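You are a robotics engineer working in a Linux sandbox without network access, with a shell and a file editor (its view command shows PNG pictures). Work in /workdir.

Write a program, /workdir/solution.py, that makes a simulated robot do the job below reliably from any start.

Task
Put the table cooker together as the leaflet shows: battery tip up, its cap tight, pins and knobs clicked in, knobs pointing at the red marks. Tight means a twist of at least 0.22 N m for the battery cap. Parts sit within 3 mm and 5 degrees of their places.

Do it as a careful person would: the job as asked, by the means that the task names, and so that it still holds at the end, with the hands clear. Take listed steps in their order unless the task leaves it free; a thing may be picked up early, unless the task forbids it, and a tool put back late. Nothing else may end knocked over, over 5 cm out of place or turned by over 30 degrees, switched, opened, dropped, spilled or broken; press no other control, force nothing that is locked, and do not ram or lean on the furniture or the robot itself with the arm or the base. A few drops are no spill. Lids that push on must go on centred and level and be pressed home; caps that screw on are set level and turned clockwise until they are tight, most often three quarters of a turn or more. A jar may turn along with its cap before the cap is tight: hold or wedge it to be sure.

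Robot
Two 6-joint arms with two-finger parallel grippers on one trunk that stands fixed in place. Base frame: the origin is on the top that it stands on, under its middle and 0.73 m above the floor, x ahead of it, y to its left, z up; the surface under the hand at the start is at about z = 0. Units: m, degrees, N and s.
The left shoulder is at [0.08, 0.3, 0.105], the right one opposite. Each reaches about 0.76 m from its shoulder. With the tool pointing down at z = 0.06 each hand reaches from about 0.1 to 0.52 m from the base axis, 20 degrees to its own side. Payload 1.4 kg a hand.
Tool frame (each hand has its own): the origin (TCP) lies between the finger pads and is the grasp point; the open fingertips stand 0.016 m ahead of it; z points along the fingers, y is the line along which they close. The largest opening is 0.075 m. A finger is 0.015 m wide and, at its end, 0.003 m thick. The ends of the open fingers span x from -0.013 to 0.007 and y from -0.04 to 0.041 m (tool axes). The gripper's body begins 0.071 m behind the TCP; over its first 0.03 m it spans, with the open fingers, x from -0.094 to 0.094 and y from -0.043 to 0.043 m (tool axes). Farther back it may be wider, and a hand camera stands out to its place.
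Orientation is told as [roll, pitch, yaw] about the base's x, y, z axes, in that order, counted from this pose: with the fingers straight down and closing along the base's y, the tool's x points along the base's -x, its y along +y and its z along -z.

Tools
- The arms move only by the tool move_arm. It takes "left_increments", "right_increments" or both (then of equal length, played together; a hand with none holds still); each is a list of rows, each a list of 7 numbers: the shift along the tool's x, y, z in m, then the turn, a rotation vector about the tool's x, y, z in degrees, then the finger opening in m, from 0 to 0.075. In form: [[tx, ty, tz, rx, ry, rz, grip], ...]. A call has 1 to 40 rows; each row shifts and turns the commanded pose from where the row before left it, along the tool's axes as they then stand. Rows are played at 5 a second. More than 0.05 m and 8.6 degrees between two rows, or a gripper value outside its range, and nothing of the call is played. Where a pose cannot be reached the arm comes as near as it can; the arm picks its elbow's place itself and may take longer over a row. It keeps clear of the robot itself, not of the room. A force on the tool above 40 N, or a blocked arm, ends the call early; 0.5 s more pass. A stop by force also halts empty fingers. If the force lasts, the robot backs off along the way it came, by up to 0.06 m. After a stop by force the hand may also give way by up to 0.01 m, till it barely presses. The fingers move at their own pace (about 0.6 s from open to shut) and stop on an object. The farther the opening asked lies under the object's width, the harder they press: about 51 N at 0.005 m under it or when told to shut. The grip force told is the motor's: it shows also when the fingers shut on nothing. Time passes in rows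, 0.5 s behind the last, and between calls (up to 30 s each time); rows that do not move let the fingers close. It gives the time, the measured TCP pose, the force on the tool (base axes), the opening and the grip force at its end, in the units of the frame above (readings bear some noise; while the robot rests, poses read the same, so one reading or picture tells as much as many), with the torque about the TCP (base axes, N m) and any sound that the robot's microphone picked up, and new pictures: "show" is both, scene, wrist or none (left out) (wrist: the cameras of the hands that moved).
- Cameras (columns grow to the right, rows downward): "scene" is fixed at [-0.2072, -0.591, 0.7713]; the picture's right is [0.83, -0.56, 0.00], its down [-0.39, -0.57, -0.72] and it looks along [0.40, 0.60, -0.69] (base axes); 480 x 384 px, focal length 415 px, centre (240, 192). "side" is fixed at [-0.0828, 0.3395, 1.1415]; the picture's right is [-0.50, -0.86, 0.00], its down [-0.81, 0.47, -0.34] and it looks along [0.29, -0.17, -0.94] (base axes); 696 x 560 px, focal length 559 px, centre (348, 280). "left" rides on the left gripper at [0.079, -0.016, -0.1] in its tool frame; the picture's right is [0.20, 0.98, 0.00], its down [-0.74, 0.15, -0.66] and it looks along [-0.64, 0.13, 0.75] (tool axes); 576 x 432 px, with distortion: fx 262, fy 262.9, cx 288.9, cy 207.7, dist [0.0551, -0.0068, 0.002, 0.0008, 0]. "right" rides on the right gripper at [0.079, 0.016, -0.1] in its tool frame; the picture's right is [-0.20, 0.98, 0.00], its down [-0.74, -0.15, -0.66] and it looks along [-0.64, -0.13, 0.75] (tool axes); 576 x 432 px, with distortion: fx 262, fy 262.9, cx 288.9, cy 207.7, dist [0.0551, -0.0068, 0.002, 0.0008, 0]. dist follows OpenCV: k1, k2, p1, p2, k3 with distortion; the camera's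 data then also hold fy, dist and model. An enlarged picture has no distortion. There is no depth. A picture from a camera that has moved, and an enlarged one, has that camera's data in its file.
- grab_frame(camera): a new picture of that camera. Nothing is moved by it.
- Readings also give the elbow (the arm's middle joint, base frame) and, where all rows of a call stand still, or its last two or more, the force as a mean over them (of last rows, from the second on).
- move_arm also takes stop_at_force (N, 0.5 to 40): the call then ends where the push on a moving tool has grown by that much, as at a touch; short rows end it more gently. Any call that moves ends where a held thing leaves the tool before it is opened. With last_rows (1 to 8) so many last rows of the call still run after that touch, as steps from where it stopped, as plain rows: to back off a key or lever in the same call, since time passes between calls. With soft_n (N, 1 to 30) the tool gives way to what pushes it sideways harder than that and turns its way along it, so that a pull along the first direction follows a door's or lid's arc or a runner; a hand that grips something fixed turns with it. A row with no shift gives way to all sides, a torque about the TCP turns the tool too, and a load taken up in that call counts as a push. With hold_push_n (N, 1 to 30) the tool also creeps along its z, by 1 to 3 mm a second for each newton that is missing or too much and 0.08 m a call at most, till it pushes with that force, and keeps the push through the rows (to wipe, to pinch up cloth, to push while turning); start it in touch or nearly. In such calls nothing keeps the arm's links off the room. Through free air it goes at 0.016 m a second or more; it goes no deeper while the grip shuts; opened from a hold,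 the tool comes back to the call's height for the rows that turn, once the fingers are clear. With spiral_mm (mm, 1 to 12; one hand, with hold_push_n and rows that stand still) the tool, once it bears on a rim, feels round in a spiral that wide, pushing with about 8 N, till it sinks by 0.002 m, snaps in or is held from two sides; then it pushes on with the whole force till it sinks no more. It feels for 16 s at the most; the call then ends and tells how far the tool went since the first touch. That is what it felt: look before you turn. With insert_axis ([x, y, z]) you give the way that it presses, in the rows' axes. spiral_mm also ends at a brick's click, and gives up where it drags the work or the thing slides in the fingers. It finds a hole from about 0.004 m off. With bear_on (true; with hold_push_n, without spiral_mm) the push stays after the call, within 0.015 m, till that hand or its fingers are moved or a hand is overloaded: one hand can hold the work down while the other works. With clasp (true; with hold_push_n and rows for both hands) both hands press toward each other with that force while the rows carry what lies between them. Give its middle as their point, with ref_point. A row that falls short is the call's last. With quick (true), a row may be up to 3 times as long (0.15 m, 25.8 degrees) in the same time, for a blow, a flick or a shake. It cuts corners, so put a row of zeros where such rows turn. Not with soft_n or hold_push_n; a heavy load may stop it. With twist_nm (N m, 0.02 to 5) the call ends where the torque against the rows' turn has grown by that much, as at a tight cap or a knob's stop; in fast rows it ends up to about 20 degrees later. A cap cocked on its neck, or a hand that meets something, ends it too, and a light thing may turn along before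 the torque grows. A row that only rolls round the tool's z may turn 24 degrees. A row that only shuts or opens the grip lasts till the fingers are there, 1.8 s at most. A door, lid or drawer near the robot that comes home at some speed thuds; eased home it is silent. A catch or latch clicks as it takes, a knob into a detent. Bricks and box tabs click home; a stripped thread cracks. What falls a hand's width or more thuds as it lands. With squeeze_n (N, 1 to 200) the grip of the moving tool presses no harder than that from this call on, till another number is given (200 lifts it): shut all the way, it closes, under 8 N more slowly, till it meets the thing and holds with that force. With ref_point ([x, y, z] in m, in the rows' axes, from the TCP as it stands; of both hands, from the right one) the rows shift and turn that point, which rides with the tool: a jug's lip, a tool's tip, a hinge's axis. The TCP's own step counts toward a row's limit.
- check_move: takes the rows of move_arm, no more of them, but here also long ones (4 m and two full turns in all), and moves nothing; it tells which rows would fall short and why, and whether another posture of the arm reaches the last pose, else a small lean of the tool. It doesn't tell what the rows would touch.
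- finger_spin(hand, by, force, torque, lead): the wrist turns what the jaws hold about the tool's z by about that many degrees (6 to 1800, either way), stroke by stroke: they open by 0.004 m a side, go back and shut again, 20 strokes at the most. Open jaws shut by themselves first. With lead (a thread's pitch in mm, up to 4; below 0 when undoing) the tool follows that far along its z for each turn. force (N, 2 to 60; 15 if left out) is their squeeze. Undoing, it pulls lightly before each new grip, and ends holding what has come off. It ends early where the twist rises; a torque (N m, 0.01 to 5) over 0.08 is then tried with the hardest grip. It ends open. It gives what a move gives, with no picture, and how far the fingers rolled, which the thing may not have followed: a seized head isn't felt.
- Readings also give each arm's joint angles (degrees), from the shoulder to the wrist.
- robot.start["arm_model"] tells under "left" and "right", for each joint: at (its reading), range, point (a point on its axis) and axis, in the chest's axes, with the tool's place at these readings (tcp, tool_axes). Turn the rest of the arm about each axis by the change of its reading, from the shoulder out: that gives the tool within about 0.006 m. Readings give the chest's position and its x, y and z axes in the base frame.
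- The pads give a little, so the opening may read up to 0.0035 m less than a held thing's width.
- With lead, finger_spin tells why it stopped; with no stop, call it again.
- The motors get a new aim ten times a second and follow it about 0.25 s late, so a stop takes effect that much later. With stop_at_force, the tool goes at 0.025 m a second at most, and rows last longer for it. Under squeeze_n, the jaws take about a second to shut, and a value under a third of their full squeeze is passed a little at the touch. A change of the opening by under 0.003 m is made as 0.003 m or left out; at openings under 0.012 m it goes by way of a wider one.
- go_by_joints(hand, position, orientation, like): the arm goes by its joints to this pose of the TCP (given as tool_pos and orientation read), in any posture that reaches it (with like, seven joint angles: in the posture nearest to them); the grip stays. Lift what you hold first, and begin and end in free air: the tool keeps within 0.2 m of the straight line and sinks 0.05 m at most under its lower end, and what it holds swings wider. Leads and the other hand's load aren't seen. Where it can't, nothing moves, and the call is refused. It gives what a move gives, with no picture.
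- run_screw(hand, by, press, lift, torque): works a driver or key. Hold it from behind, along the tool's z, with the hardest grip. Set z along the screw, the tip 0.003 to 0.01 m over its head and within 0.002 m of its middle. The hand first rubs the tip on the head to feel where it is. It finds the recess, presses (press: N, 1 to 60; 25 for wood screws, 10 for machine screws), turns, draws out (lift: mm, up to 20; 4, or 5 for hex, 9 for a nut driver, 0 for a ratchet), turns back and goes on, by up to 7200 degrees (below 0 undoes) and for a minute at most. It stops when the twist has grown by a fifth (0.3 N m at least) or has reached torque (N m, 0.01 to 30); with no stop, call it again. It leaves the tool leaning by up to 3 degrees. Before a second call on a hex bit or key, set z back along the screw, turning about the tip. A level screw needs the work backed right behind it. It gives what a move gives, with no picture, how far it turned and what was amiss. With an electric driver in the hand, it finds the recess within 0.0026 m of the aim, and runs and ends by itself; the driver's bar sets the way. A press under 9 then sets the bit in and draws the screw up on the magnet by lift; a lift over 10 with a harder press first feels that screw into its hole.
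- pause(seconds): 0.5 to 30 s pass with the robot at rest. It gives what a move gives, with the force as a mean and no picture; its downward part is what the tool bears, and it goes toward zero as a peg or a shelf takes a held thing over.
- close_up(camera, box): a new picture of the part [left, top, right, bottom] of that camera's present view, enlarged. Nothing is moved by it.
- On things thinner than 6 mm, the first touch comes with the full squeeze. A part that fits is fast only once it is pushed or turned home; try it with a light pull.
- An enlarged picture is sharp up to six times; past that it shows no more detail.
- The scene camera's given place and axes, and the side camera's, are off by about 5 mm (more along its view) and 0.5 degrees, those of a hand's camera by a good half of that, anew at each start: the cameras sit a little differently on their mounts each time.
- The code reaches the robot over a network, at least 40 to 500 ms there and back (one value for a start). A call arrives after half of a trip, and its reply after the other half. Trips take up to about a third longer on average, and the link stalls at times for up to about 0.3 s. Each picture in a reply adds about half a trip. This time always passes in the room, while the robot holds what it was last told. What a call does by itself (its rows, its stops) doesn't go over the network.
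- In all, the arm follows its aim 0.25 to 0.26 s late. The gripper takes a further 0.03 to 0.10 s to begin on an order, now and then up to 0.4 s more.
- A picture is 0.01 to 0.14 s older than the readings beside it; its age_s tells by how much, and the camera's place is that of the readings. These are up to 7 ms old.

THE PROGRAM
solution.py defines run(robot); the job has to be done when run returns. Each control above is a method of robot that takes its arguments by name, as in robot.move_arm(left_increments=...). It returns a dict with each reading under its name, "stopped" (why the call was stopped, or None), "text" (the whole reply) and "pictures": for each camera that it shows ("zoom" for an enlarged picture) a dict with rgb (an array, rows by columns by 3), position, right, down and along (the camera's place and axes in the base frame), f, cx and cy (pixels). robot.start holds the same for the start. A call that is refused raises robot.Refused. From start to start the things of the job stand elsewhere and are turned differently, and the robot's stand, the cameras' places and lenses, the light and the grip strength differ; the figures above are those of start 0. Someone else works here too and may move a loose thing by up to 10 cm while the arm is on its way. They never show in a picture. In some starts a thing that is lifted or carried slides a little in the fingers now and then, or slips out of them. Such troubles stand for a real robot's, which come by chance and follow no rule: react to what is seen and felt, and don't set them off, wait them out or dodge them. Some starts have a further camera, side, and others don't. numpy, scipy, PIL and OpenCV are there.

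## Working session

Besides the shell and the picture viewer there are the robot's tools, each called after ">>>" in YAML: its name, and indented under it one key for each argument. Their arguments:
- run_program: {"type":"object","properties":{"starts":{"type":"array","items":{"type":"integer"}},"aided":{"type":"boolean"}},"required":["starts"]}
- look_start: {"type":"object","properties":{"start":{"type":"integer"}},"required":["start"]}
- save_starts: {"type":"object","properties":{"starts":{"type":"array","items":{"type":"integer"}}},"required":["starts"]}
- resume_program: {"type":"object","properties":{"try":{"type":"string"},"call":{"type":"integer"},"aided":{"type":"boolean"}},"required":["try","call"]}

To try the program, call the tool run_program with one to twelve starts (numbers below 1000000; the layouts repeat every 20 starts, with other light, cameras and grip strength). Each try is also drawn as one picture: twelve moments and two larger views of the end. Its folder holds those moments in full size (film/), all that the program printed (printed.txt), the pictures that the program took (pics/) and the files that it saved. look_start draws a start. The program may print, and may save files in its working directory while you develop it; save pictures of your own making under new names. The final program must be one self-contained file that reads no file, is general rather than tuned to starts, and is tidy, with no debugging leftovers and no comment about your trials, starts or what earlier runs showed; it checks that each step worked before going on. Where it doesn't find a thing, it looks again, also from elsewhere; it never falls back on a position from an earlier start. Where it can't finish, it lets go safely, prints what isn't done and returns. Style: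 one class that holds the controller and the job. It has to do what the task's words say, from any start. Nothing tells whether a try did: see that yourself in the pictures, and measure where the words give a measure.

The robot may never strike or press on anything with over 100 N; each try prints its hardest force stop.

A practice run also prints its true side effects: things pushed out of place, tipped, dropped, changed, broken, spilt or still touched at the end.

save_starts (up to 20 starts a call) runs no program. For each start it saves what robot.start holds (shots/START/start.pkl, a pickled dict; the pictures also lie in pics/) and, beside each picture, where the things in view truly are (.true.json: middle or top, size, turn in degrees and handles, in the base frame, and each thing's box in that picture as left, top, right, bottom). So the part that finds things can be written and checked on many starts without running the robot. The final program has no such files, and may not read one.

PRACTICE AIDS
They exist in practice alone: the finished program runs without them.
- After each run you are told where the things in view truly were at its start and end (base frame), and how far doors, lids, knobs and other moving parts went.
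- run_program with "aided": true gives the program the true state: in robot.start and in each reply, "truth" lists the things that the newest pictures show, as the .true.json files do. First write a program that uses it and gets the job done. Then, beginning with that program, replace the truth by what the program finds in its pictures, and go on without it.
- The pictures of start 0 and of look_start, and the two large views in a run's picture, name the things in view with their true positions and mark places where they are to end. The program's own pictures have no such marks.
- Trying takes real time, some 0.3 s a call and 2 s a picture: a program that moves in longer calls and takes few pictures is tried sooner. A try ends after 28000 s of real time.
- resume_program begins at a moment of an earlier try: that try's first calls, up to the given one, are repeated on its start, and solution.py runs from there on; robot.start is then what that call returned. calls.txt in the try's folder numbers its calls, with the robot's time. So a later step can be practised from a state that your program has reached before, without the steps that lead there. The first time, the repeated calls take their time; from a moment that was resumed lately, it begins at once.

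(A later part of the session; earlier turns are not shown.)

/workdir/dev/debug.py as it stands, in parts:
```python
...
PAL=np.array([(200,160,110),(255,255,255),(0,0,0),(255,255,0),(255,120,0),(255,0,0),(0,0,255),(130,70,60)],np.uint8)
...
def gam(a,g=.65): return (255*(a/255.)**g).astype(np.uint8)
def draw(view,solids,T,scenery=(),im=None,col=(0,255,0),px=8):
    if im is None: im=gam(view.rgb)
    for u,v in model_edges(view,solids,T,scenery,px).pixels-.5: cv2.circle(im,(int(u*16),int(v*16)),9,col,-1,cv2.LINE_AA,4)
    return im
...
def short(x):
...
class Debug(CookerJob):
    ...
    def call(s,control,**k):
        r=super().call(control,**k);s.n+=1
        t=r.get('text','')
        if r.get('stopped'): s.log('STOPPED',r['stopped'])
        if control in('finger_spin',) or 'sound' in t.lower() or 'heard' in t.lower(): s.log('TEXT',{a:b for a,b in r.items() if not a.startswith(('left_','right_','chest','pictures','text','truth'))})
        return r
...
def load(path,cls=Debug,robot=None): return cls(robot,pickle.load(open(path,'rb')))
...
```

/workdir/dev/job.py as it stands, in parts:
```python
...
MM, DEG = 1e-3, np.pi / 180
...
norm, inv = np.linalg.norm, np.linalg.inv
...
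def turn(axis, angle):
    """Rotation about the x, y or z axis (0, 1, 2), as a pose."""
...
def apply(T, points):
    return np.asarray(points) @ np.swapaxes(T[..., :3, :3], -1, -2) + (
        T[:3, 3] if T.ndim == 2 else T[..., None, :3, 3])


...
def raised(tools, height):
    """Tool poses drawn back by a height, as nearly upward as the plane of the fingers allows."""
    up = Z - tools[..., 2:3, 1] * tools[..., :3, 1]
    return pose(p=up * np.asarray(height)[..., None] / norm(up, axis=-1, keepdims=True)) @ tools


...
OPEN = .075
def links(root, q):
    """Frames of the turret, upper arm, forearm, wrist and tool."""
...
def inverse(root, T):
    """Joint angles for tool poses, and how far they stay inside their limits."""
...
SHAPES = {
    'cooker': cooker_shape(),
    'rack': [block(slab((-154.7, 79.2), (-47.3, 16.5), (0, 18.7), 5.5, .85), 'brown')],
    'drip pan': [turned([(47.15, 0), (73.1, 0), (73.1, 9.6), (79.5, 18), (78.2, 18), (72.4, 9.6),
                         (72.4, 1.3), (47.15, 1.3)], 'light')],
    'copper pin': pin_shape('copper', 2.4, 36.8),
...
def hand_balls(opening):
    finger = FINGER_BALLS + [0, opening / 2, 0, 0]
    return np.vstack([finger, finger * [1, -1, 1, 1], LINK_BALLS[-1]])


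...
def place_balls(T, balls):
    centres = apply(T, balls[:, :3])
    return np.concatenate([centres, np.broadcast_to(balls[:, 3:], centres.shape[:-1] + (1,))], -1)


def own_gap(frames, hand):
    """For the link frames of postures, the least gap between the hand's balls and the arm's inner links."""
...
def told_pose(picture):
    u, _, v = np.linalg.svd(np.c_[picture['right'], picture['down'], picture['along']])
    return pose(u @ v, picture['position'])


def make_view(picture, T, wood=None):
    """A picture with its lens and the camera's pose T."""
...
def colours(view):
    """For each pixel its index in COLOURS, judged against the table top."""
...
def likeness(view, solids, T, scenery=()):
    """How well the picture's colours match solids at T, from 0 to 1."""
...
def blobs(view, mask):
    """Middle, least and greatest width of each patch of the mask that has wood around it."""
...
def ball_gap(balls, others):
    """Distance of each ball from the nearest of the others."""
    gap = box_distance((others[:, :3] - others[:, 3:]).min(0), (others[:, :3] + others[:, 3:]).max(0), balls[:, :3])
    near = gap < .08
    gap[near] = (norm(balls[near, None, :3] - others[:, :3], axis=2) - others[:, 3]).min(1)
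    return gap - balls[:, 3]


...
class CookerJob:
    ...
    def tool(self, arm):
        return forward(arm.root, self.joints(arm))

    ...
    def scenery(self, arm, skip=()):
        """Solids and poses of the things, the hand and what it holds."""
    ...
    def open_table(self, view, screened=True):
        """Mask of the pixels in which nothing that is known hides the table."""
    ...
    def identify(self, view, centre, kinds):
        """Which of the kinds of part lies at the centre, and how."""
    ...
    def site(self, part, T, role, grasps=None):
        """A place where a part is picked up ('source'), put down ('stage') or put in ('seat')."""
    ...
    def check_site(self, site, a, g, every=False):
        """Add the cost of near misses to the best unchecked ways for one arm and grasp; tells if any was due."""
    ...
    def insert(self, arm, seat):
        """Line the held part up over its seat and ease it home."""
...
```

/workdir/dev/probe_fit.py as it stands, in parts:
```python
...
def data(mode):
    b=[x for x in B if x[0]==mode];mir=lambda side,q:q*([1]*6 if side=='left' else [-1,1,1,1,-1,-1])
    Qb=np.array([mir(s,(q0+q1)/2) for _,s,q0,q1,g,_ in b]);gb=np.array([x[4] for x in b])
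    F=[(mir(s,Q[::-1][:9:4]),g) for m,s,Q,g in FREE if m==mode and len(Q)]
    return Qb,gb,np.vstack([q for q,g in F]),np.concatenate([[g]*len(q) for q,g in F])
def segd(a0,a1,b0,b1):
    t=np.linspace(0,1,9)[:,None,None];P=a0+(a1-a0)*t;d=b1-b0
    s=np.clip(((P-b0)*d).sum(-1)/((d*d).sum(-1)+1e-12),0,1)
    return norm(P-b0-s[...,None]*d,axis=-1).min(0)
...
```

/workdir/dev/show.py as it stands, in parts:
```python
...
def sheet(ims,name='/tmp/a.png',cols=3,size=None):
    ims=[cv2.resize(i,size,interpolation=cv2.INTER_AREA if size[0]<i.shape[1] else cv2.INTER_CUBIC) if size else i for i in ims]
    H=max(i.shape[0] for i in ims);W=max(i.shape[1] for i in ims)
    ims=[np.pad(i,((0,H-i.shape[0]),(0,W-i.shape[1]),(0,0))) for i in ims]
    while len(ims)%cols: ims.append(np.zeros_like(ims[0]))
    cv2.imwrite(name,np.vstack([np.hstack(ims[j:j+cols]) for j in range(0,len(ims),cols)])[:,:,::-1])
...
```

```bash
cd /workdir/dev; cat > probe_fit2.py <<'EOF'
from probe_fit import *
mir=lambda side,q:q*([1]*6 if side=='left' else [-1,1,1,1,-1,-1])
Qb,gb,Qf,gf=data('base');Q=np.vstack([Qb,Qf]);nb=len(Qb);fr=links(np.eye(4),Q);T=fr[-1]
# greedy cover: pairs (point on hand, point on body) with radius = least distance over free samples
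hp=np.array(list(product(np.arange(-100,101,10),np.arange(-50,51,10),np.arange(-190,21,10))))*MM
hp=hp[ball_gap(np.c_[hp,0*hp[:,0]],hand_balls(.06))<.008];print(len(hp))
W=apply(T,hp).astype(np.float32)
body=[('base',np.array([0,0,z])*MM,None) for z in range(-110,20,10)]+[('turret',np.array([x,y,z])*MM,0) for x in(0,20) for y in(-25,0,25) for z in(-40,-20,0)]+[('upper',np.array([x,0,0])*MM,1) for x in range(0,270,30)]+[('fore',np.array([x,0,z])*MM,2) for x in range(0,200,40) for z in(0,45)]
M=[]
for name,p,l in body:
    c=np.tile(p,(len(Q),1)) if l is None else apply(fr[l],p[None])[:,0]
    d=norm(W-c[:,None].astype(np.float32),axis=2)*1e3;th=np.sort(d[nb:],0)[1];M.append((d[:nb]-th,th))
left=np.ones(nb,bool)
for it in range(16):
    sc=np.array([np.exp(-np.maximum(m[left],0)/5).sum(0) for m,th in M]);i,k=np.unravel_index(sc.argmax(),sc.shape);hit=left&(M[i][0][:,k]<6)
    print(body[i][0],body[i][1]*1e3,'hand',hp[k]*1e3,'r',M[i][1][k].round(0),'covers',hit.sum(),'left',(left&~hit).sum());left&=~hit
r=norm(T[:nb,:2,3],axis=1)*1e3;z=T[:nb,2,3]*1e3+105
print(np.percentile(r[z<45],[0,5,25,50,75,95]))
EOF
time python probe_fit2.py
```

```text
1732
upper [180.   0.   0.] hand [ -30.    0. -190.] r 191.0 covers 106 left 336
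fore [160.   0.  45.] hand [ -40.    0. -190.] r 125.0 covers 47 left 289
turret [20.  0.  0.] hand [ 90. -20. -80.] r 48.0 covers 38 left 251
upper [210.   0.   0.] hand [ -40.  -10. -190.] r 206.0 covers 30 left 221
upper [180.   0.   0.] hand [ -30.    0. -190.] r 191.0 covers 0 left 221
upper [180.   0.   0.] hand [ -30.    0. -190.] r 191.0 covers 0 left 221
upper [180.   0.   0.] hand [ -30.    0. -190.] r 191.0 covers 0 left 221
upper [180.   0.   0.] hand [ -30.    0. -190.] r 191.0 covers 0 left 221
upper [180.   0.   0.] hand [ -30.    0. -190.] r 191.0 covers 0 left 221
upper [180.   0.   0.] hand [ -30.    0. -190.] r 191.0 covers 0 left 221
upper [180.   0.   0.] hand [ -30.    0. -190.] r 191.0 covers 0 left 221
upper [180.   0.   0.] hand [ -30.    0. -190.] r 191.0 covers 0 left 221
upper [180.   0.   0.] hand [ -30.    0. -190.] r 191.0 covers 0 left 221
upper [180.   0.   0.] hand [ -30.    0. -190.] r 191.0 covers 0 left 221
upper [180.   0.   0.] hand [ -30.    0. -190.] r 191.0 covers 0 left 221
upper [180.   0.   0.] hand [ -30.    0. -190.] r 191.0 covers 0 left 221
[ 70.5  88.5 112.5 127.5 145.5 196.5]
real	0m7.066s
user	0m5.529s
sys	0m0.904s
```

```bash
cd /workdir/dev; sed -i 's/np.exp(-np.maximum(m\[left\],0)\/5).sum(0)/(np.clip(1-m[left]\/6,0,1)**.5).sum(0)/' probe_fit2.py; cat >> probe_fit2.py <<'EOF'
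print('q2 boundary',np.histogram(Qb[:,2]/DEG,np.arange(100,180,5))[0]);print('q2 free',np.histogram(Qf[:,2]/DEG,np.arange(100,180,5))[0])
im=np.full((700,1500,3),255,np.uint8)
for k,(a,b,ra,rb) in enumerate([(2,3,(100,175),(-90,90)),(2,1,(100,175),(-60,60))]):
  for Z_,col in((Qf,(0,200,0)),(Qb,(0,0,255))):
    for q in Z_/DEG: cv2.circle(im,(int(750*k+(q[a]-ra[0])/(ra[1]-ra[0])*740),int(700-(q[b]-rb[0])/(rb[1]-rb[0])*700)),2,col,-1)
cv2.imwrite('/tmp/a.png',im)
EOF
python probe_fit2.py
```

```text
1732
upper [180.   0.   0.] hand [ -30.    0. -190.] r 191.0 covers 106 left 336
upper [210.   0.   0.] hand [ -40.  -20. -190.] r 197.0 covers 44 left 292
turret [20.  0.  0.] hand [ 90. -20. -80.] r 48.0 covers 38 left 254
turret [20.  0.  0.] hand [-50.  10. -60.] r 97.0 covers 32 left 222
base [0. 0. 0.] hand [  90.  -20. -120.] r 69.0 covers 27 left 195
fore [160.   0.  45.] hand [ -40.    0. -190.] r 125.0 covers 25 left 170
turret [20.  0.  0.] hand [-10. -40. -60.] r 67.0 covers 19 left 151
upper [30.  0.  0.] hand [ 80. -20. -90.] r 51.0 covers 20 left 131
turret [20.  0.  0.] hand [  0.  50. -70.] r 51.0 covers 15 left 116
turret [ 20.   0. -20.] hand [100. -30. -90.] r 49.0 covers 9 left 107
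base [  0.   0. -20.] hand [ -20.  -10. -130.] r 113.0 covers 8 left 99
turret [20.  0.  0.] hand [-70. -40. -70.] r 69.0 covers 8 left 91
turret [20.  0.  0.] hand [-10.  50. -50.] r 56.0 covers 8 left 83
turret [20.  0.  0.] hand [-80.  40. -60.] r 68.0 covers 6 left 77
turret [  0. -25.   0.] hand [  90.   20. -110.] r 27.0 covers 4 left 73
turret [20.  0.  0.] hand [-40. -50. -70.] r 59.0 covers 4 left 69
[ 70.5  88.5 112.5 127.5 145.5 196.5]
q2 boundary [  0   0   0   0   0   0  80 136  94  65  42  17   6   1   1]
q2 free [  0   0   0   0   0  60 273 306 226 153  84  39  17   3   3]
```

View /tmp/a.png

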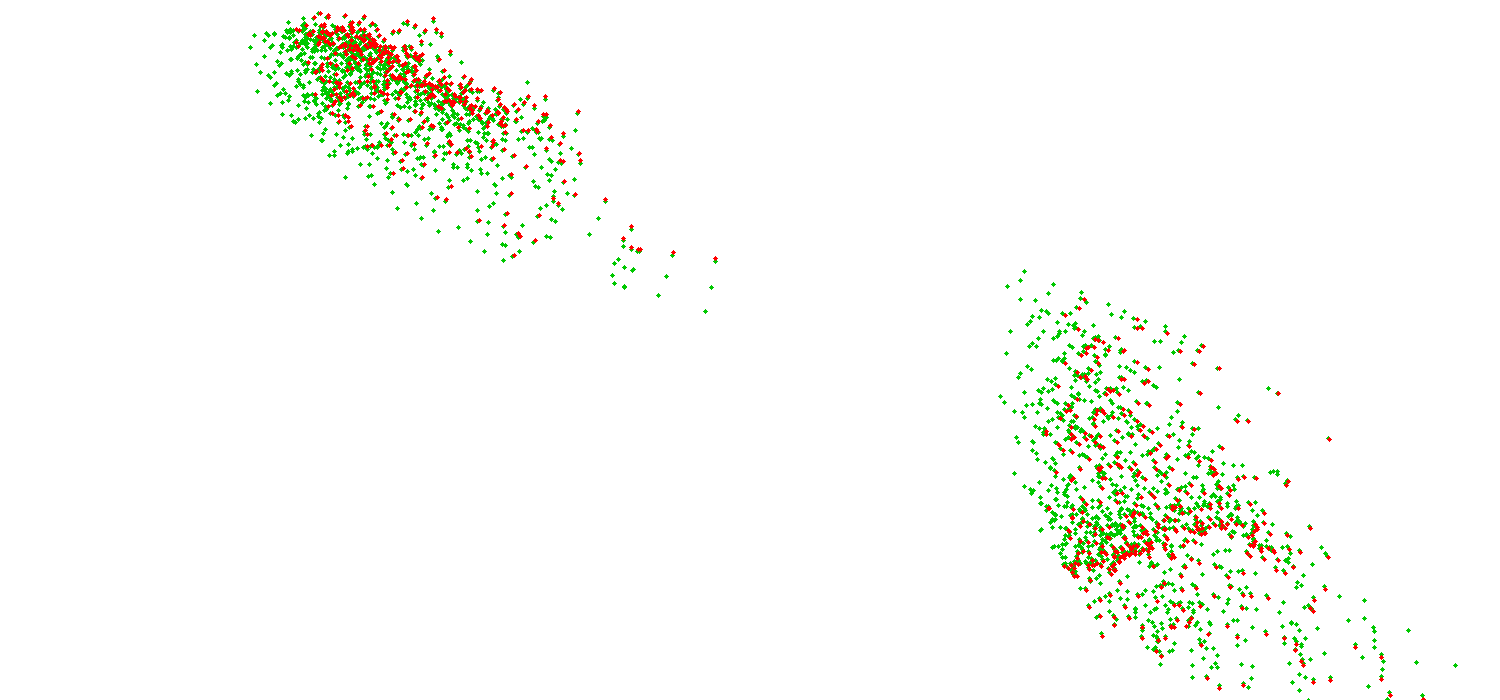

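```bash
cd /workdir/dev; cat > probe_fit3.py <<'EOF'
from probe_fit import *
Qb,gb,Qf,gf=data('base');Q=np.vstack([Qb,Qf]);nb=len(Qb);fr=links(np.eye(4),Q);T=fr[-1]
W=fr[3][:,:3,3];F={'wrist r':norm(W[:,:2],axis=1),'wrist-shoulder':norm(W-fr[1][:,:3,3],axis=1),'wrist-upper':segd(W,W,fr[1][:,:3,3],fr[2][:,:3,3])}
for z in(-166,-120,-80,-40,0):
  for x in(-44,0):
    p=apply(T,np.array([[x,0,z]])*MM)[:,0];F[f'{x},{z} upper']=segd(p,p,fr[1][:,:3,3],fr[2][:,:3,3]);F[f'{x},{z} r']=norm(p[:,:2],axis=1)
for k,v in F.items():
    v=v*1e3;lo=np.sort(v[nb:])[2];print(k,'least free',lo.round(0),'boundary within 6:',(v[:nb]<lo+6).sum(),np.percentile(v[:nb],[0,10,25,50]).round(0))
b=[x for x in B if x[0]=='base'];v=F['wrist-upper'][:nb]
for i in np.argsort(v)[:60:5]: print((Qb[i]/DEG).round(0),b[i][1],b[i][5],(v[i]*1e3).round(),(own_gap(links(np.eye(4),Qb[i:i+1]),hand_balls(OPEN))*1e3).round())
EOF
python probe_fit3.py
```

```text
wrist r least free 70.0 boundary within 6: 3 [ 70. 103. 119. 135.]
wrist-shoulder least free 98.0 boundary within 6: 3 [ 82. 135. 154. 174.]
wrist-upper least free 98.0 boundary within 6: 3 [ 82. 134. 150. 164.]
-44,-166 upper least free 98.0 boundary within 6: 3 [ 82. 134. 150. 164.]
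-44,-166 r least free 70.0 boundary within 6: 3 [ 70. 103. 119. 135.]
0,-166 upper least free 61.0 boundary within 6: 2 [ 42. 115. 132. 145.]
0,-166 r least free 60.0 boundary within 6: 8 [ 59.  86. 106. 125.]
-44,-120 upper least free 94.0 boundary within 6: 6 [ 84. 117. 129. 141.]
-44,-120 r least free 84.0 boundary within 6: 6 [ 83. 111. 122. 135.]
0,-120 upper least free 66.0 boundary within 6: 4 [ 63.  98. 113. 125.]
0,-120 r least free 65.0 boundary within 6: 4 [ 63.  93. 110. 123.]
-44,-80 upper least free 101.0 boundary within 6: 23 [ 91. 111. 116. 126.]
-44,-80 r least free 98.0 boundary within 6: 7 [ 96. 116. 125. 136.]
0,-80 upper least free 70.0 boundary within 6: 8 [ 68.  90. 102. 112.]
0,-80 r least free 74.0 boundary within 6: 4 [ 68.  98. 111. 121.]
-44,-40 upper least free 98.0 boundary within 6: 37 [ 95. 105. 113. 121.]
-44,-40 r least free 112.0 boundary within 6: 35 [105. 119. 126. 135.]
0,-40 upper least free 68.0 boundary within 6: 9 [ 67.  84.  95. 106.]
0,-40 r least free 79.0 boundary within 6: 4 [ 74.  99. 110. 122.]
-44,0 upper least free 93.0 boundary within 6: 21 [ 89. 107. 114. 133.]
-44,0 r least free 109.0 boundary within 6: 25 [ 99. 118. 125. 137.]
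0,0 upper least free 61.0 boundary within 6: 2 [ 60.  85.  98. 117.]
0,0 r least free 75.0 boundary within 6: 5 [ 70.  97. 106. 124.]
[ -1. -69. 173.  24.   6.   5.] right ('0.003', '0.0') 82.0 [-17.]
[-103.  -51.  155.   65.  -40.  -73.] right ('0.003', '0.0') 109.0 [-15.]
[-25. -61. 165.  26. -16. -13.] left ('0.003', '0.0') 113.0 [-10.]
[-29. -57. 164.  26. -18. -17.] left ('0.003', '0.0') 115.0 [-10.]
[ 27. -23. 155.  59.  25. -66.] right ('0.006', '0.0') 119.0 [8.]
[-48. -32. 155.  56. -21.  93.] right ('0.006', '0.0') 122.0 [13.]
[100. -30. 152.  63.  35. -80.] right ('0.005', '0.0') 125.0 [9.]
[ -3. -22. 150.  67. -36.  65.] right ('0.006', '0.0') 129.0 [10.]
[ 94. -33. 151.  63.  34. -89.] left ('0.006', '0.0') 131.0 [8.]
[ -19.  -32.  150.   61.    4. -101.] right ('0.003', '0.0') 134.0 [10.]
[ 38. -32. 151.  58. -16. 101.] left ('0.003', '0.0') 136.0 [15.]
[125. -30. 151.  56.  -2. -41.] left ('0.005', '0.0') 137.0 [4.]
```

```bash
cd /workdir/dev; cat > probe_fit3.py <<'EOF'
from probe_fit import *
Qb,gb,Qf,gf=data('base');Q=np.vstack([Qb,Qf]);nb=len(Qb);fr=links(np.eye(4),Q);T=fr[-1];Ti=inv(T)
nf=len(FINGER_BALLS);rng=np.random.default_rng(0)
def gaps(x):
    # body: spheres in turret frame, upper-arm capsule
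    S=x[:12].reshape(3,4);u0,uz,ur=x[12:15];Hs=x[15:].reshape(-1,4)
    body=[(apply(fr[0],s[None,:3]*MM)[:,0],s[3]) for s in S]+[(apply(fr[1],np.array([[a,0,uz]])*MM)[:,0],ur) for a in np.linspace(u0,220,8)]
    P=np.stack([apply(Ti,p[:,None])[:,0] for p,r in body],1)*1e3;R=np.array([r for p,r in body])
    H=np.vstack([Hs,Hs[1:]*[1,-1,1,1]])
    return norm(P[:,:,None]-H[:,:3],axis=3)-H[:,3]-R[:,None]
x0=np.r_[0,0,-70,45,20,0,0,45,0,0,-35,45,40,0,35, 86,-16,-105,15, -5,25,-75,25,-75,25,-75,25,-30,30,-35,25,-5,35,5,15,-44,0,-130,30]
best=None
for it in range(8):
    xs=(x0 if best is None else best.x)+rng.normal(size=len(x0))*(5 if it else 0)
    def res(x):
        d=gaps(x).min((1,2));return np.r_[d[:nb],np.minimum(d[nb:],0)*.7,(x-x0)*.05]
    s=least_squares(res,xs,loss='soft_l1',f_scale=2,max_nfev=30)
    if best is None or s.cost<best.cost: best=s
d=gaps(best.x);m=d.min((1,2));print(round(best.cost),best.x[:15].round(0),'\n',best.x[15:].reshape(-1,4).round(0),np.percentile(m[:nb],[0,5,25,50,75,95,100]).round(1))
print(np.bincount(d.min(2).argmin(1)[:nb]),np.bincount(d.min(1).argmin(1)[:nb]))
for i in np.argsort(-m[:nb])[:8]: print((Qb[i]/DEG).round(0),m[i].round(),(T[i,:3,3]*1e3+[0,0,105]).round())
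EOF
time python probe_fit3.py
```

```text
2343 [  14.   33. -108.   46.   23.   -0.    0.   42.    3.   10.  -32.   38.   16.   13.   52.] 
 [[  82.  -17. -114.   18.]
 [  -2.   52.  -60.   13.]
 [ -77.   52.  -65.   14.]
 [ -40.   10.  -63.   54.]
 [   3.   47.  -24.    4.]
 [ -12.  -39. -149.   24.]] [-10.7  -5.3  -1.4   0.4   2.5  12.6  35.1]
[  3 325   2  28  35  38  11] [148  69  18  33  37   3  38  10  40  33  13]
[120.  -7. 137.  65.   7. -24.] 35.0 [-25. 119.  37.]
[ 95. -22. 136.  66.  -0. -33.] 35.0 [ 10. 136.  66.]
[ 96. -18. 133.  72.   4. -29.] 29.0 [ 20. 123.  75.]
[ 63. -16. 142.  59.   3. -31.] 29.0 [84. 96. 30.]
[-55. -14. 133.  72.   6. -30.] 27.0 [  35. -119.   72.]
[ 44. -36. 152.  50. -12. -39.] 23.0 [94. 99. 21.]
[ 74. -15. 133.  70.   2. -14.] 21.0 [ 50. 114.  68.]
[ 52. -38. 153.  47. -13. -35.] 21.0 [ 78. 119.  20.]
real	1m41.786s
user	1m13.849s
sys	0m19.145s
```

```bash
cd /workdir/dev; cat > sur.py <<'EOF'
from debug import *
S=np.array([[14,33,-108,46],[23,0,0,42],[3,10,-32,38.]]);Hs=np.array([[82,-17,-114,18],[-2,52,-60,13],[-77,52,-65,14],[-40,10,-63,54],[3,47,-24,4],[-12,-39,-149,24.]])
def surrogate(side,Q):
    Q=Q*([1]*6 if side=='left' else [-1,1,1,1,-1,-1]);fr=links(np.eye(4),Q);Ti=inv(fr[-1])
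    body=[(apply(fr[0],s[None,:3]*MM)[:,0],s[3]) for s in S]+[(apply(fr[1],np.array([[a,0,13]])*MM)[:,0],52) for a in np.linspace(16,220,8)]
    P=np.stack([apply(Ti,p[:,None])[:,0] for p,r in body],1)*1e3;R=np.array([r for p,r in body]);H=np.vstack([Hs,Hs[1:]*[1,-1,1,1]])
    return (norm(P[:,:,None]-H[:,:3],axis=3)-H[:,3]-R[:,None]).min((1,2))
if __name__=='__main__':
  os.chdir('/tmp');j=load('/workdir/runs/019_start61/ck_15.pkl');p=j.parts[17];s=j.site(p,p.T,'source');arm=j.right;out=[]
  for g in range(len(s.grasps)):
    if s.costs[1,g,0]<np.inf:
        c0=s.costs[1,g,0];j.check_site(s,1,g);q=inverse(arm.root,raised(s.tools[g,0],np.array([0,.5,1])*s.rise))[0]-arm.zero;G=s.grasps[g].T
        out.append((round(surrogate('right',q).min()),round(own_gap(links(np.eye(4),q),hand_balls(s.grasps[g].opening)).min()*1e3),round(c0,1),round(s.costs[1,g,0],1),round(np.arccos(-G[2,2])/DEG*np.sign(-(G@turn(2,0))[2,0])),(q[0]/DEG).round()))
  for o in sorted(out,key=lambda o:-o[0])[:25]: print(*o)
EOF
python sur.py
```

```text
27 -3 1.0 inf -30 [ 26.   8. 135.  66.  -9.  18.]
24 -8 1.1 inf -30 [ 34.  10. 133.  68.  -6.  12.]
21 -6 0.4 inf -20 [ 28.  -3. 140.  63.  -7.  22.]
16 -16 0.4 inf -20 [ 35.  -1. 138.  63.  -4.  15.]
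16 -9 1.2 inf -30 [ 42.  12. 131.  68.  -3.   6.]
14 -7 0.1 inf -10 [ 32. -14. 145.  60.  -4.  27.]
14 5 0.9 inf -30 [ 18.   6. 138.  65. -12.  24.]
9 8 0.3 1.7 -20 [ 21.  -6. 143.  62.  -9.  30.]
9 5 0.9 inf -30 [ 82.   4. 139.  64.  14. -24.]
9 -7 1.2 inf -30 [ 50.  12. 131.  68.   1.   0.]
8 -22 0.1 inf -10 [ 38. -12. 143.  60.  -2.  18.]
7 9 0.3 inf -20 [ 79.  -7. 143.  62.  11. -30.]
5 -20 0.4 inf -20 [ 43.   0. 137.  64.  -2.   7.]
5 -9 1.2 inf -30 [ 58.  11. 131.  68.   4.  -6.]
5 -3 1.0 inf -30 [ 74.   7. 135.  66.  11. -18.]
4 -8 1.1 inf -30 [ 66.  10. 133.  67.   8. -12.]
3 14 0.9 inf -30 [  9.   2. 142.  63. -15.  31.]
2 -10 0.0 inf 0 [ 37. -26. 149.  57.   1.  32.]
2 -32 0.0 inf 0 [ 41. -24. 149.  57.   1.  21.]
2 14 0.8 inf -30 [ 91.  -0. 143.  63.  17. -30.]
0 -28 0.1 inf 10 [ 46. -37. 153.  56.   5.  26.]
-1 9 0.1 1.4 -10 [ 26. -17. 147.  60.  -5.  36.]
-2 -5 0.4 inf -20 [ 71.  -4. 140.  62.   9. -22.]
-3 11 0.1 inf -10 [ 73. -18. 147.  60.   7. -36.]
-4 -19 0.4 inf -20 [ 50.   1. 136.  64.   1.  -0.]
```

```bash
cd /workdir/runs; ls 019_start61; sed -n '445,450p' 019_start61/calls.txt | cut -c1-400; grep -h "out of reach" 01[6-9]*/log.txt | grep EXTRA | sed 's/^ *[0-9]* *//' | cut -c1-330 | awk 'NR%7==0' | head -14; awk '$1>=442 && $1<=450' 019_start61/log.txt | cut -c1-220
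```

```text
calls.txt
ck_13.pkl
ck_14.pkl
ck_15.pkl
ck_survey.pkl
film
film.png
log.txt
ov
pics
printed.txt
snap
solution.py
445 945.0 s move_arm
446 945.0 s close_up
447 948.6 s move_arm
448 949.3 s move_arm
449 950.3 s move_arm
450 952.6 s move_arm
EXTRA {'left hand out of reach, approached as far as the arm can': "row 2 (row 2: the arm would meet the robot's body; short by 0.009 m and 2.0 degrees)"}
EXTRA {'right hand out of reach, approached as far as the arm can': 'row 1 (row 1: the arm would meet the other arm; short by 0.016 m and 2.0 degrees)', 'head pan, tilt': [4.7, 58.7]}
EXTRA {'right hand out of reach, approached as far as the arm can': 'row 1 (row 1: the arm would meet the other arm; short by 0.024 m and 3.0 degrees)', 'head pan, tilt': [4.7, 58.7]}
EXTRA {'right hand out of reach, approached as far as the arm can': 'row 17 (row 17: joint 6 at its end (1 is at the shoulder); short by 0.009 m and 2.0 degrees)', 'head pan, tilt': [4.7, 58.7]}
EXTRA {'right hand out of reach, approached as far as the arm can': 'row 2 (row 2: the arm would meet the other arm; short by 0.028 m and 1.0 degrees)', 'head pan, tilt': [4.7, 58.7]}
EXTRA {'right hand out of reach, approached as far as the arm can': 'row 1 (row 1: the arm would meet the other arm; short by 0.006 m and 1.0 degrees)', 'head pan, tilt': [4.7, 58.7]}
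EXTRA {'right hand out of reach, approached as far as the arm can': 'row 2 (row 2: the arm would meet the other arm; short by 0.028 m and 4.0 degrees)', 'head pan, tilt': [4.7, 58.7]}
EXTRA {'right hand out of reach, approached as far as the arm can': 'row 2 (row 2: the arm would meet the other arm; short by 0.019 m and 3.0 degrees)', 'head pan, tilt': [4.7, 58.7]}
EXTRA {'left hand out of reach, approached as far as the arm can': "row 1 (row 1: the arm would meet the robot's body; short by 0.007 m and 2.0 degrees)"}
EXTRA {'left hand out of reach, approached as far as the arm can': "row 12 (row 12: the arm would meet the robot's body; short by 0.013 m and 2.0 degrees)"}
 442     CHECKMOVE right hand would fall short: row 30, 33 (row 30: the arm would meet the robot's body; short by 0.003 m and 3.0 degrees; no clear posture reaches the last pose from here)
 442    ! approach: RuntimeError('the right arm cannot get there')
 442   ! pick: RuntimeError('the right arm cannot get there')
 442  ! advance: RuntimeError('the right arm cannot get there')
 442  > recover  
 442  > advance black knob[125.6 -221.1 0.0 yaw 65.2 tilt 0.0] 
 442   PLAN black knob  left final=False c7.0 t38 [125.6 -221.1 0.0 yaw 65.2 tilt 0.0] -> [100.0 500.0 0.0 yaw -135.0 tilt 0.0] cpu 3
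 442   > pick  
 442    > approach  
 445     > sight_part left black knob[125.6 -221.1 0.0 yaw 65.2 tilt 0.0] [125.6 -221.1 0.0 yaw 65.2 tilt 0.0] 0.022 
 446      match black knob v446 merit 0.56 score 0.72
 446     < sight_part [121.2 -221.7 6.9 yaw 65.4 tilt 1.1] cpu 0.5
 447     EXTRA {'left hand out of reach, approached as far as the arm can': "row 12 (row 12: the arm would meet the robot's body; short by 0.013 m and 2.0 degrees)"}
 447     settle x1 [-2.1 -0.8 -0.9 -0.1 -0.1 -0.3] sag [ 0.05 -0.22 -0.35  0.05  0.07  0.25]
 448     EXTRA {'left hand out of reach, approached as far as the arm can': "row 1 (row 1: the arm would meet the robot's body; short by 0.007 m and 0.0 degrees)"}
 448    ! approach: RuntimeError('the left arm was held up: out of reach')
 448   ! pick: RuntimeError('the left arm was held up: out of reach')
 448  ! advance: RuntimeError('the left arm was held up: out of reach')
 448  > recover  
 450  > advance black knob[125.6 -221.1 0.0 yaw 65.2 tilt 0.0] 
 450   PLAN black knob  left final=False c7.7 t38 [125.6 -221.1 0.0 yaw 65.2 tilt 0.0] -> [360.0 480.0 0.0 yaw 150.0 tilt 0.0] cpu 3
 450   > pick  
 450    > approach  
```

```bash
cd /workdir/dev; cat > probe_fit4.py <<'EOF'
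from probe_fit import *
Qb,gb,Qf,gf=data('pole');Q=np.vstack([Qb,Qf]);nb=len(Qb);fr=links(SHOULDER['left'],Q);T=fr[-1]
hand=hand_balls(OPEN);nf=2*len(FINGER_BALLS);hand=np.vstack([hand[:nf:4],hand[nf:nf+3],hand[nf+11:]])
Bs=np.concatenate([place_balls(F,b) for F,b in zip(fr[1:],LINK_BALLS[1:4]+[hand])],1)
g=np.array([ball_gap(b,POLE).min() for b in Bs])*1e3
print('now',np.percentile(g[:nb],[0,10,25,50,75,90,100]).round(0),'free',np.percentile(g[nb:],[0,2,10]).round(0))
b=[x for x in B if x[0]=='pole']
for i in np.argsort(-g[:nb])[:16]: print(b[i][1],(Qb[i]/DEG).round(0),g[i].round(),(T[i,:3,3]*1e3).round(),b[i][5])
P=np.array(list(product(np.arange(-200,120,15),np.arange(-60,61,15),np.arange(0,660,20))))*MM
M=np.array([(norm(Bs[...,:3]-p,axis=2)-Bs[...,3]).min(1) for p in P])*1e3;th=np.sort(M[:,nb:],1)[:,1];M=M[:,:nb]-th[:,None];left=np.ones(nb,bool)
for it in range(8):
    sc=(np.clip(1-M[:,left]/10,0,1)**.5).sum(1)*(th<90);k=sc.argmax();hit=left&(M[k]<10);left&=~hit;print(P[k]*1e3,th[k].round(),hit.sum(),left.sum())
EOF
python probe_fit4.py
```

```text
now [-42. -22. -16.  -8.  -1.  23.  59.] free [-51. -29. -14.]
right [-76. -25. 142.  63.   7.  91.] 59.0 [121. 155.  41.] ('0.006', '2.0')
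right [-90.  47.  72.  70. -29.  72.] 49.0 [ 178. -113.   23.] ('0.005', '1.0')
right [-80.  30.  88.  22.   3.   4.] 48.0 [ 141. -212.   63.] ('0.01', '1.0')
left [ -76.   48.   65.   65.   16. -100.] 47.0 [  94. -189.   26.] ('0.004', '0.0')
left [-76.  49.  62.  73.  13. -74.] 45.0 [  91. -148.   24.] ('0.006', '1.0')
left [-82.  23.  98.  26.  28.  35.] 44.0 [  70. -165.   60.] ('0.007', '1.0')
right [-78.  27.  99.   1.  14.  10.] 44.0 [ 140. -234.   69.] ('0.012', '1.0')
right [-79.  38.  68.  46.   5.   9.] 44.0 [ 146. -199.   66.] ('0.005', '1.0')
right [-76.  34.  94.  13.  20.  22.] 43.0 [ 143. -210.   13.] ('0.015', '2.0')
left [-81.  29.  89.  30.  29.  37.] 42.0 [  84. -190.   59.] ('0.008', '1.0')
left [-81.  48.  62.  38. -27. -36.] 37.0 [ 201. -245.   39.] ('0.008', '1.0')
right [-71.  53.  57.  49.  50.  63.] 37.0 [ 141. -245.   32.] ('0.004', '0.0')
right [-82.  36.  84.  34. -16. -30.] 27.0 [ 153. -179.   18.] ('0.006', '1.0')
right [-90.  24.  96.  30.  13.  21.] 13.0 [  42. -155.   46.] ('0.006', '1.0')
right [-92.  25.  85.  70.   3.  95.] 13.0 [ 80. -87.  73.] ('0.006', '1.0')
left [-103.  -19.  119.   41.  -33.  -33.] 10.0 [ 61. -11. 175.] ('0.004', '1.0')
[10. 15. 80.] 15.0 20 104
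[-20. -15. 220.] 2.0 17 87
[70.  0. 60.] -2.0 15 72
[-20.  30. 180.] 8.0 12 60
[ 70. -15. 300.] -29.0 10 50
[100. -15. 320.] -26.0 9 41
[ 25. -30. 300.] -27.0 7 34
[-65.  30. 440.] 50.0 5 29
```

```bash
cd /workdir/dev; cat > probe_fit5.py <<'EOF'
from probe_fit import *
Qb,gb,Qf,gf=data('pole');Q=np.vstack([Qb,Qf]);nb=len(Qb);fr=links(SHOULDER['left'],Q);T=fr[-1]
hand=hand_balls(OPEN);nf=2*len(FINGER_BALLS)
Bs=np.concatenate([place_balls(F,b) for F,b in zip(fr[1:],LINK_BALLS[1:4]+[hand])],1)
g=np.array([ball_gap(b,POLE).min() for b in Bs])*1e3
of=links(SHOULDER['right'],PARK*[-1,1,1,1,1,1]);O=[place_balls(F,b) for F,b in zip(of,LINK_BALLS)]
go=np.array([[ball_gap(b,o).min() for o in O] for b in Bs])*1e3
for i in np.argsort(-g[:nb])[:22]: print(g[i].round(),go[i].round())
print('free',np.sort(go[nb:],0)[:6].round())
EOF
python probe_fit5.py
```

```text
59.0 [293. 265. 276. 367. 323.]
49.0 [ -1.   0.  66. 189. 105.]
48.0 [ 24.  30.  79. 117.  46.]
47.0 [ 25.   9.  53. 163.  83.]
45.0 [ 43.  58.  49. 159.  91.]
44.0 [ 52.  47.  54. 146.  80.]
44.0 [ 16.  35.  45. 137.  74.]
44.0 [27. 31. 49. 98. 32.]
43.0 [ 38.  55.  49. 166.  77.]
42.0 [ 33.  38.  53. 132.  56.]
37.0 [ 22.  45.  51. 122.  29.]
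37.0 [ 41.  59.  62. 163.  57.]
27.0 [ 33.  45.  50. 152.  56.]
13.0 [ 51.  42.  50. 152.  74.]
10.0 [ 86.  48.  47. 173.  96.]
5.0 [230. 193. 195. 271. 245.]
4.0 [206. 180. 185. 280. 244.]
2.0 [161. 117. 119. 192. 171.]
2.0 [ 44.  36.  80. 216. 143.]
2.0 [166. 141. 163. 248. 210.]
1.0 [202. 145. 147. 238. 207.]
1.0 [ 49.  43. 111. 220. 137.]
free [[-1. -5.  9. 42. -9.]
 [ 4. -3. 12. 48. -2.]
 [11. -2. 25. 50. 13.]
 [12.  1. 26. 51. 13.]
 [12.  1. 27. 53. 14.]
 [12.  2. 29. 54. 17.]]
```

```bash
cd /workdir/dev; cat > probe_fit6.py <<'EOF'
from probe_fit import *
from sur import surrogate
Qb,gb,Qf,gf=data('base');b=[x for x in B if x[0]=='base'];m=surrogate('left',Qb)
def cam(Q): fr=links(np.eye(4),Q);return apply(inv(fr[0])@fr[-1],np.array([[.082,-.017,-.114]]))[:,0]*1e3,apply(inv(fr[1])@fr[-1],np.array([[.082,-.017,-.114]]))[:,0]*1e3
c,u=cam(Qb)
for i in np.argsort(-m)[:24]: print(b[i][1][0],m[i].round(),(Qb[i]/DEG).round(0),c[i].round(),u[i].round(),b[i][5])
cf,uf=cam(Qf);im=np.full((600,1300,3),255,np.uint8)
for C,U,col in((cf,uf,(0,200,0)),(c,u,(0,0,255)),(c[m>12],u[m>12],(255,0,0))):
    for p,q in zip(C,U):
        cv2.circle(im,(int(325+2*p[1]),int(500-2*p[0])),2,col,-1);cv2.circle(im,(int(975+2*q[1]),int(100-2*q[2])),2,col,-1)
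cv2.drawMarker(im,(325,500),0);cv2.drawMarker(im,(975,100),0);cv2.imwrite('/tmp/a.png',im)
EOF
python probe_fit6.py
```

```text
r 35.0 [120.  -7. 137.  65.   7. -24.] [ 80. -72.  64.] [ 56. -72. -67.] ('0.004', '0.0')
r 35.0 [ 95. -22. 136.  66.  -0. -33.] [ 74. -82.  74.] [ 48. -82. -77.] ('0.004', '0.0')
r 30.0 [ 96. -18. 133.  72.   4. -29.] [ 71. -79.  94.] [ 74. -79. -77.] ('0.005', '0.0')
r 29.0 [ 63. -16. 142.  59.   3. -31.] [ 71. -81.  46.] [ 30. -81. -62.] ('0.003', '0.0')
r 28.0 [-55. -14. 133.  72.   6. -30.] [ 78. -82.  95.] [ 78. -82. -80.] ('0.003', '0.0')
r 22.0 [ 44. -36. 152.  50. -12. -39.] [ 61. -80.  -1.] [-25. -80. -33.] ('0.003', '0.0')
r 22.0 [ 74. -15. 133.  70.   2. -14.] [ 63. -49.  87.] [ 72. -49. -64.] ('0.003', '0.0')
r 21.0 [ 90. -19. 134.  68.  -2.  30.] [58. 51. 80.] [ 64.  51. -61.] ('0.003', '0.0')
l 20.0 [ 52. -38. 153.  47. -13. -35.] [ 59. -73.  -8.] [-30. -73. -26.] ('0.004', '0.0')
r 20.0 [-28. -34. 155.  35. -12. -25.] [ 74. -56. -26.] [-52. -56. -30.] ('0.003', '0.0')
r 19.0 [-71.  -1. 135.  72. -15.  28.] [75. 55. 87.] [ 85.  55. -57.] ('0.005', '0.0')
r 19.0 [117. -19. 146.  51.   2.  39.] [64. 64. 18.] [  3.  64. -48.] ('0.003', '0.0')
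l 19.0 [ 96. -21. 139.  61.   0.  34.] [59. 55. 57.] [ 40.  55. -56.] ('0.003', '0.0')
l 18.0 [ 66. -10. 138.  63.   3. -16.] [ 67. -54.  57.] [ 48. -54. -57.] ('0.003', '0.0')
r 17.0 [-89. -38. 150.  54. -20. -53.] [ 87. -87.   1.] [-41. -87. -53.] ('0.003', '0.0')
l 15.0 [117. -23. 148.  57.   1. -32.] [ 51. -81.  31.] [ 16. -81. -41.] ('0.005', '0.0')
r 15.0 [ 60. -28. 139.  66.  -1. -19.] [ 40. -56.  68.] [ 51. -56. -50.] ('0.003', '0.0')
l 14.0 [-25. -61. 165.  26. -16. -13.] [ 71. -29. -51.] [-69. -29.  19.] ('0.003', '0.0')
l 14.0 [ 30. -17. 141.  71. -26.  57.] [ 78. 110. 110.] [ 88. 110. -88.] ('0.003', '0.0')
r 14.0 [119. -28. 152.  24.   2.   4.] [ 90. -11. -29.] [-58. -11. -48.] ('0.003', '0.0')
l 13.0 [ 59. -29. 142.  67.  -5.  89.] [122. 129.  73.] [  15.  129. -124.] ('0.004', '0.0')
l 13.0 [-66.   0. 134.  69. -10.  23.] [79. 42. 74.] [ 74.  42. -58.] ('0.004', '0.0')
l 13.0 [-29. -57. 164.  26. -18. -17.] [ 73. -34. -51.] [-72. -34.  14.] ('0.003', '0.0')
r 13.0 [ 85. -31. 142.  61.  -3. -21.] [ 41. -59.  51.] [ 33. -59. -44.] ('0.003', '0.0')
```

View /tmp/a.png

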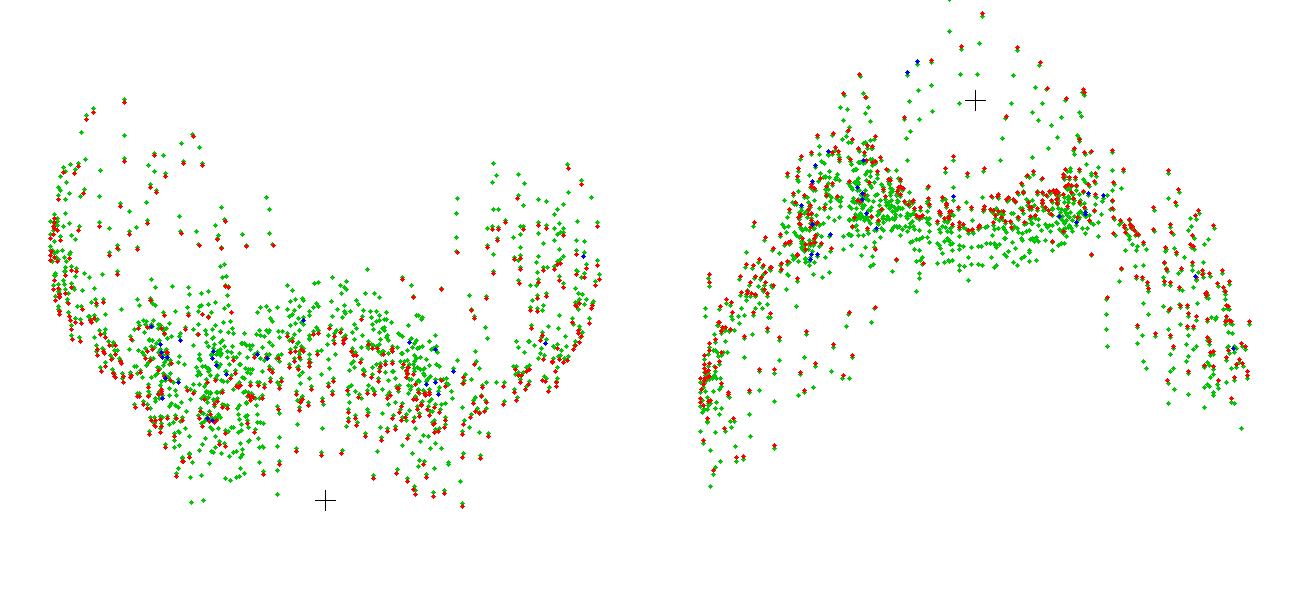

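```bash
cd /workdir/dev
python - <<'EOF'
from show import sheet
import cv2
from debug import gam
I=[gam(cv2.imread(f'/workdir/runs/018_start59/pics/{n}_zoom.png')[:,:,::-1]) for n in(142,237,244)]
sheet(I,'/tmp/a.png',3,(576,432))
EOF
grep -E "FOUND (flame|copper|white)" ../runs/018_start59/log.txt
```

```text
 260 FOUND white pin[456.8 498.8 5.5 yaw -154.7 tilt 90.0]
 260 FOUND flame ring[180.1 442.7 0.0 yaw 0.0 tilt 0.0]
```

View /tmp/a.png

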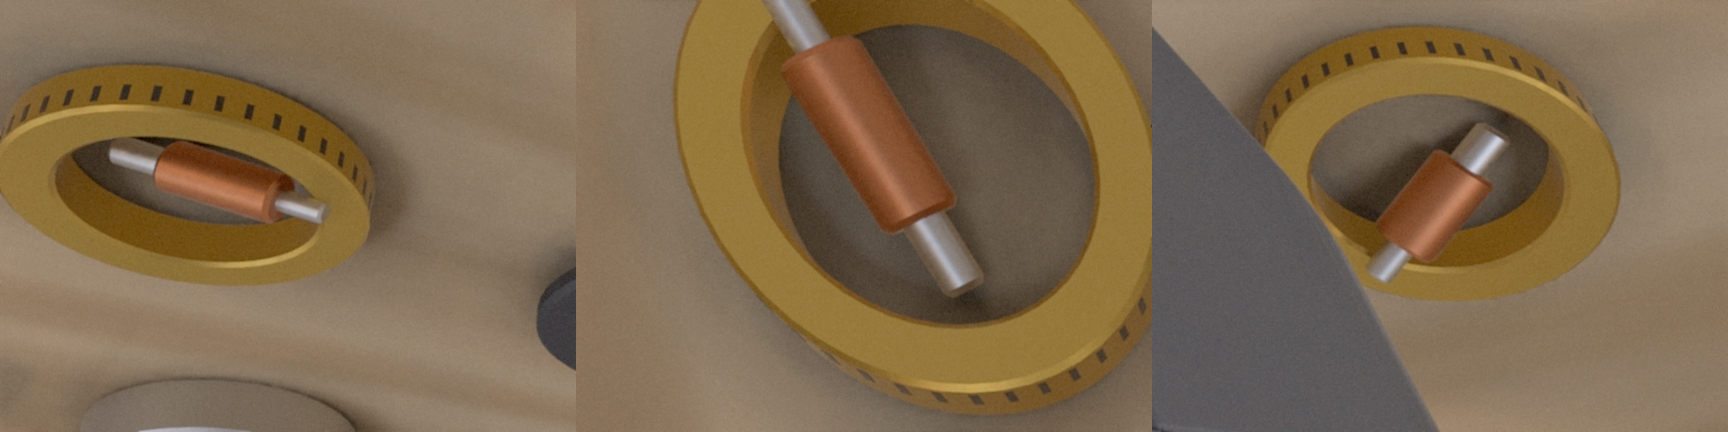

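```bash
cd /workdir/dev; cat > /tmp/id19.py <<'EOF'
import sys,os;sys.path.insert(0,'/workdir/dev');os.chdir('/tmp')
from debug import *
import json
from show import sheet
R='/workdir/runs/018_start59';j=load(R+'/ck_survey.pkl');Debug.FITS=False;arm=j.left;j.reply['left_opening']=OPEN
def view(n):
    p=json.load(open(f'{R}/pics/{n}.json'));p['rgb']=cv2.imread(f'{R}/pics/{n}.png')[:,:,::-1].copy()
    arm.reading=inverse(arm.told_root,told_pose(p)@inv(arm.told_mount))[0];v=make_view(p,j.tool(arm)@arm.mount,arm.wood);v.arm=arm;v.reading=arm.reading;return v
I=[]
for w,z in(('236_left','237_zoom'),('243_left','244_zoom')):
    v=view(w);lab=np.where(j.open_table(v),colours(v),0);bl=[b for b in blobs(v,np.isin(lab,[4,5])) if norm(b.centre[:2]-[.18,.443])<.03];print([short(b) for b in bl])
    v=view(z);orig=j.match
    def m(*a,**k):
        f=orig(*a,**k);print(f.kind,f.score,f.merit,P(f.T),likeness(v,SHAPES[f.kind],f.T,j.scenery(arm)),likeness(v,SHAPES[f.kind],f.T))
        im=draw(v,SHAPES[f.kind],f.T,j.scenery(arm));draw(v,SHAPES['flame ring'],j.parts[4].T,(),im,(255,0,255));I.append(im);I.append(PAL[colours(v)]);return f
    j.match=m;j.identify(v,bl[0].centre if bl else np.array([.18,.443,.008]),{'copper pin'});j.match=orig
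sheet(I,'/tmp/a.png',4,(432,324))
EOF
python /tmp/id19.py
```

```text
['rec(centre=[0.18 0.44 0.01],width=0.01335,length=0.02497,bare=0.6915)']
copper pin 0.531209852302286 0.4030091938721799 [188.7 424.0 1.6 yaw 99.8 tilt 70.1] 0.5755693581780539 0.5755693581780539
['rec(centre=[0.18 0.44 0.01],width=0.01523,length=0.02533,bare=0.4821)']
copper pin 0.6919164502047442 0.6689504996704281 [172.3 458.5 12.1 yaw 119.8 tilt 112.6] 0.9347181008902077 0.9347181008902077
```

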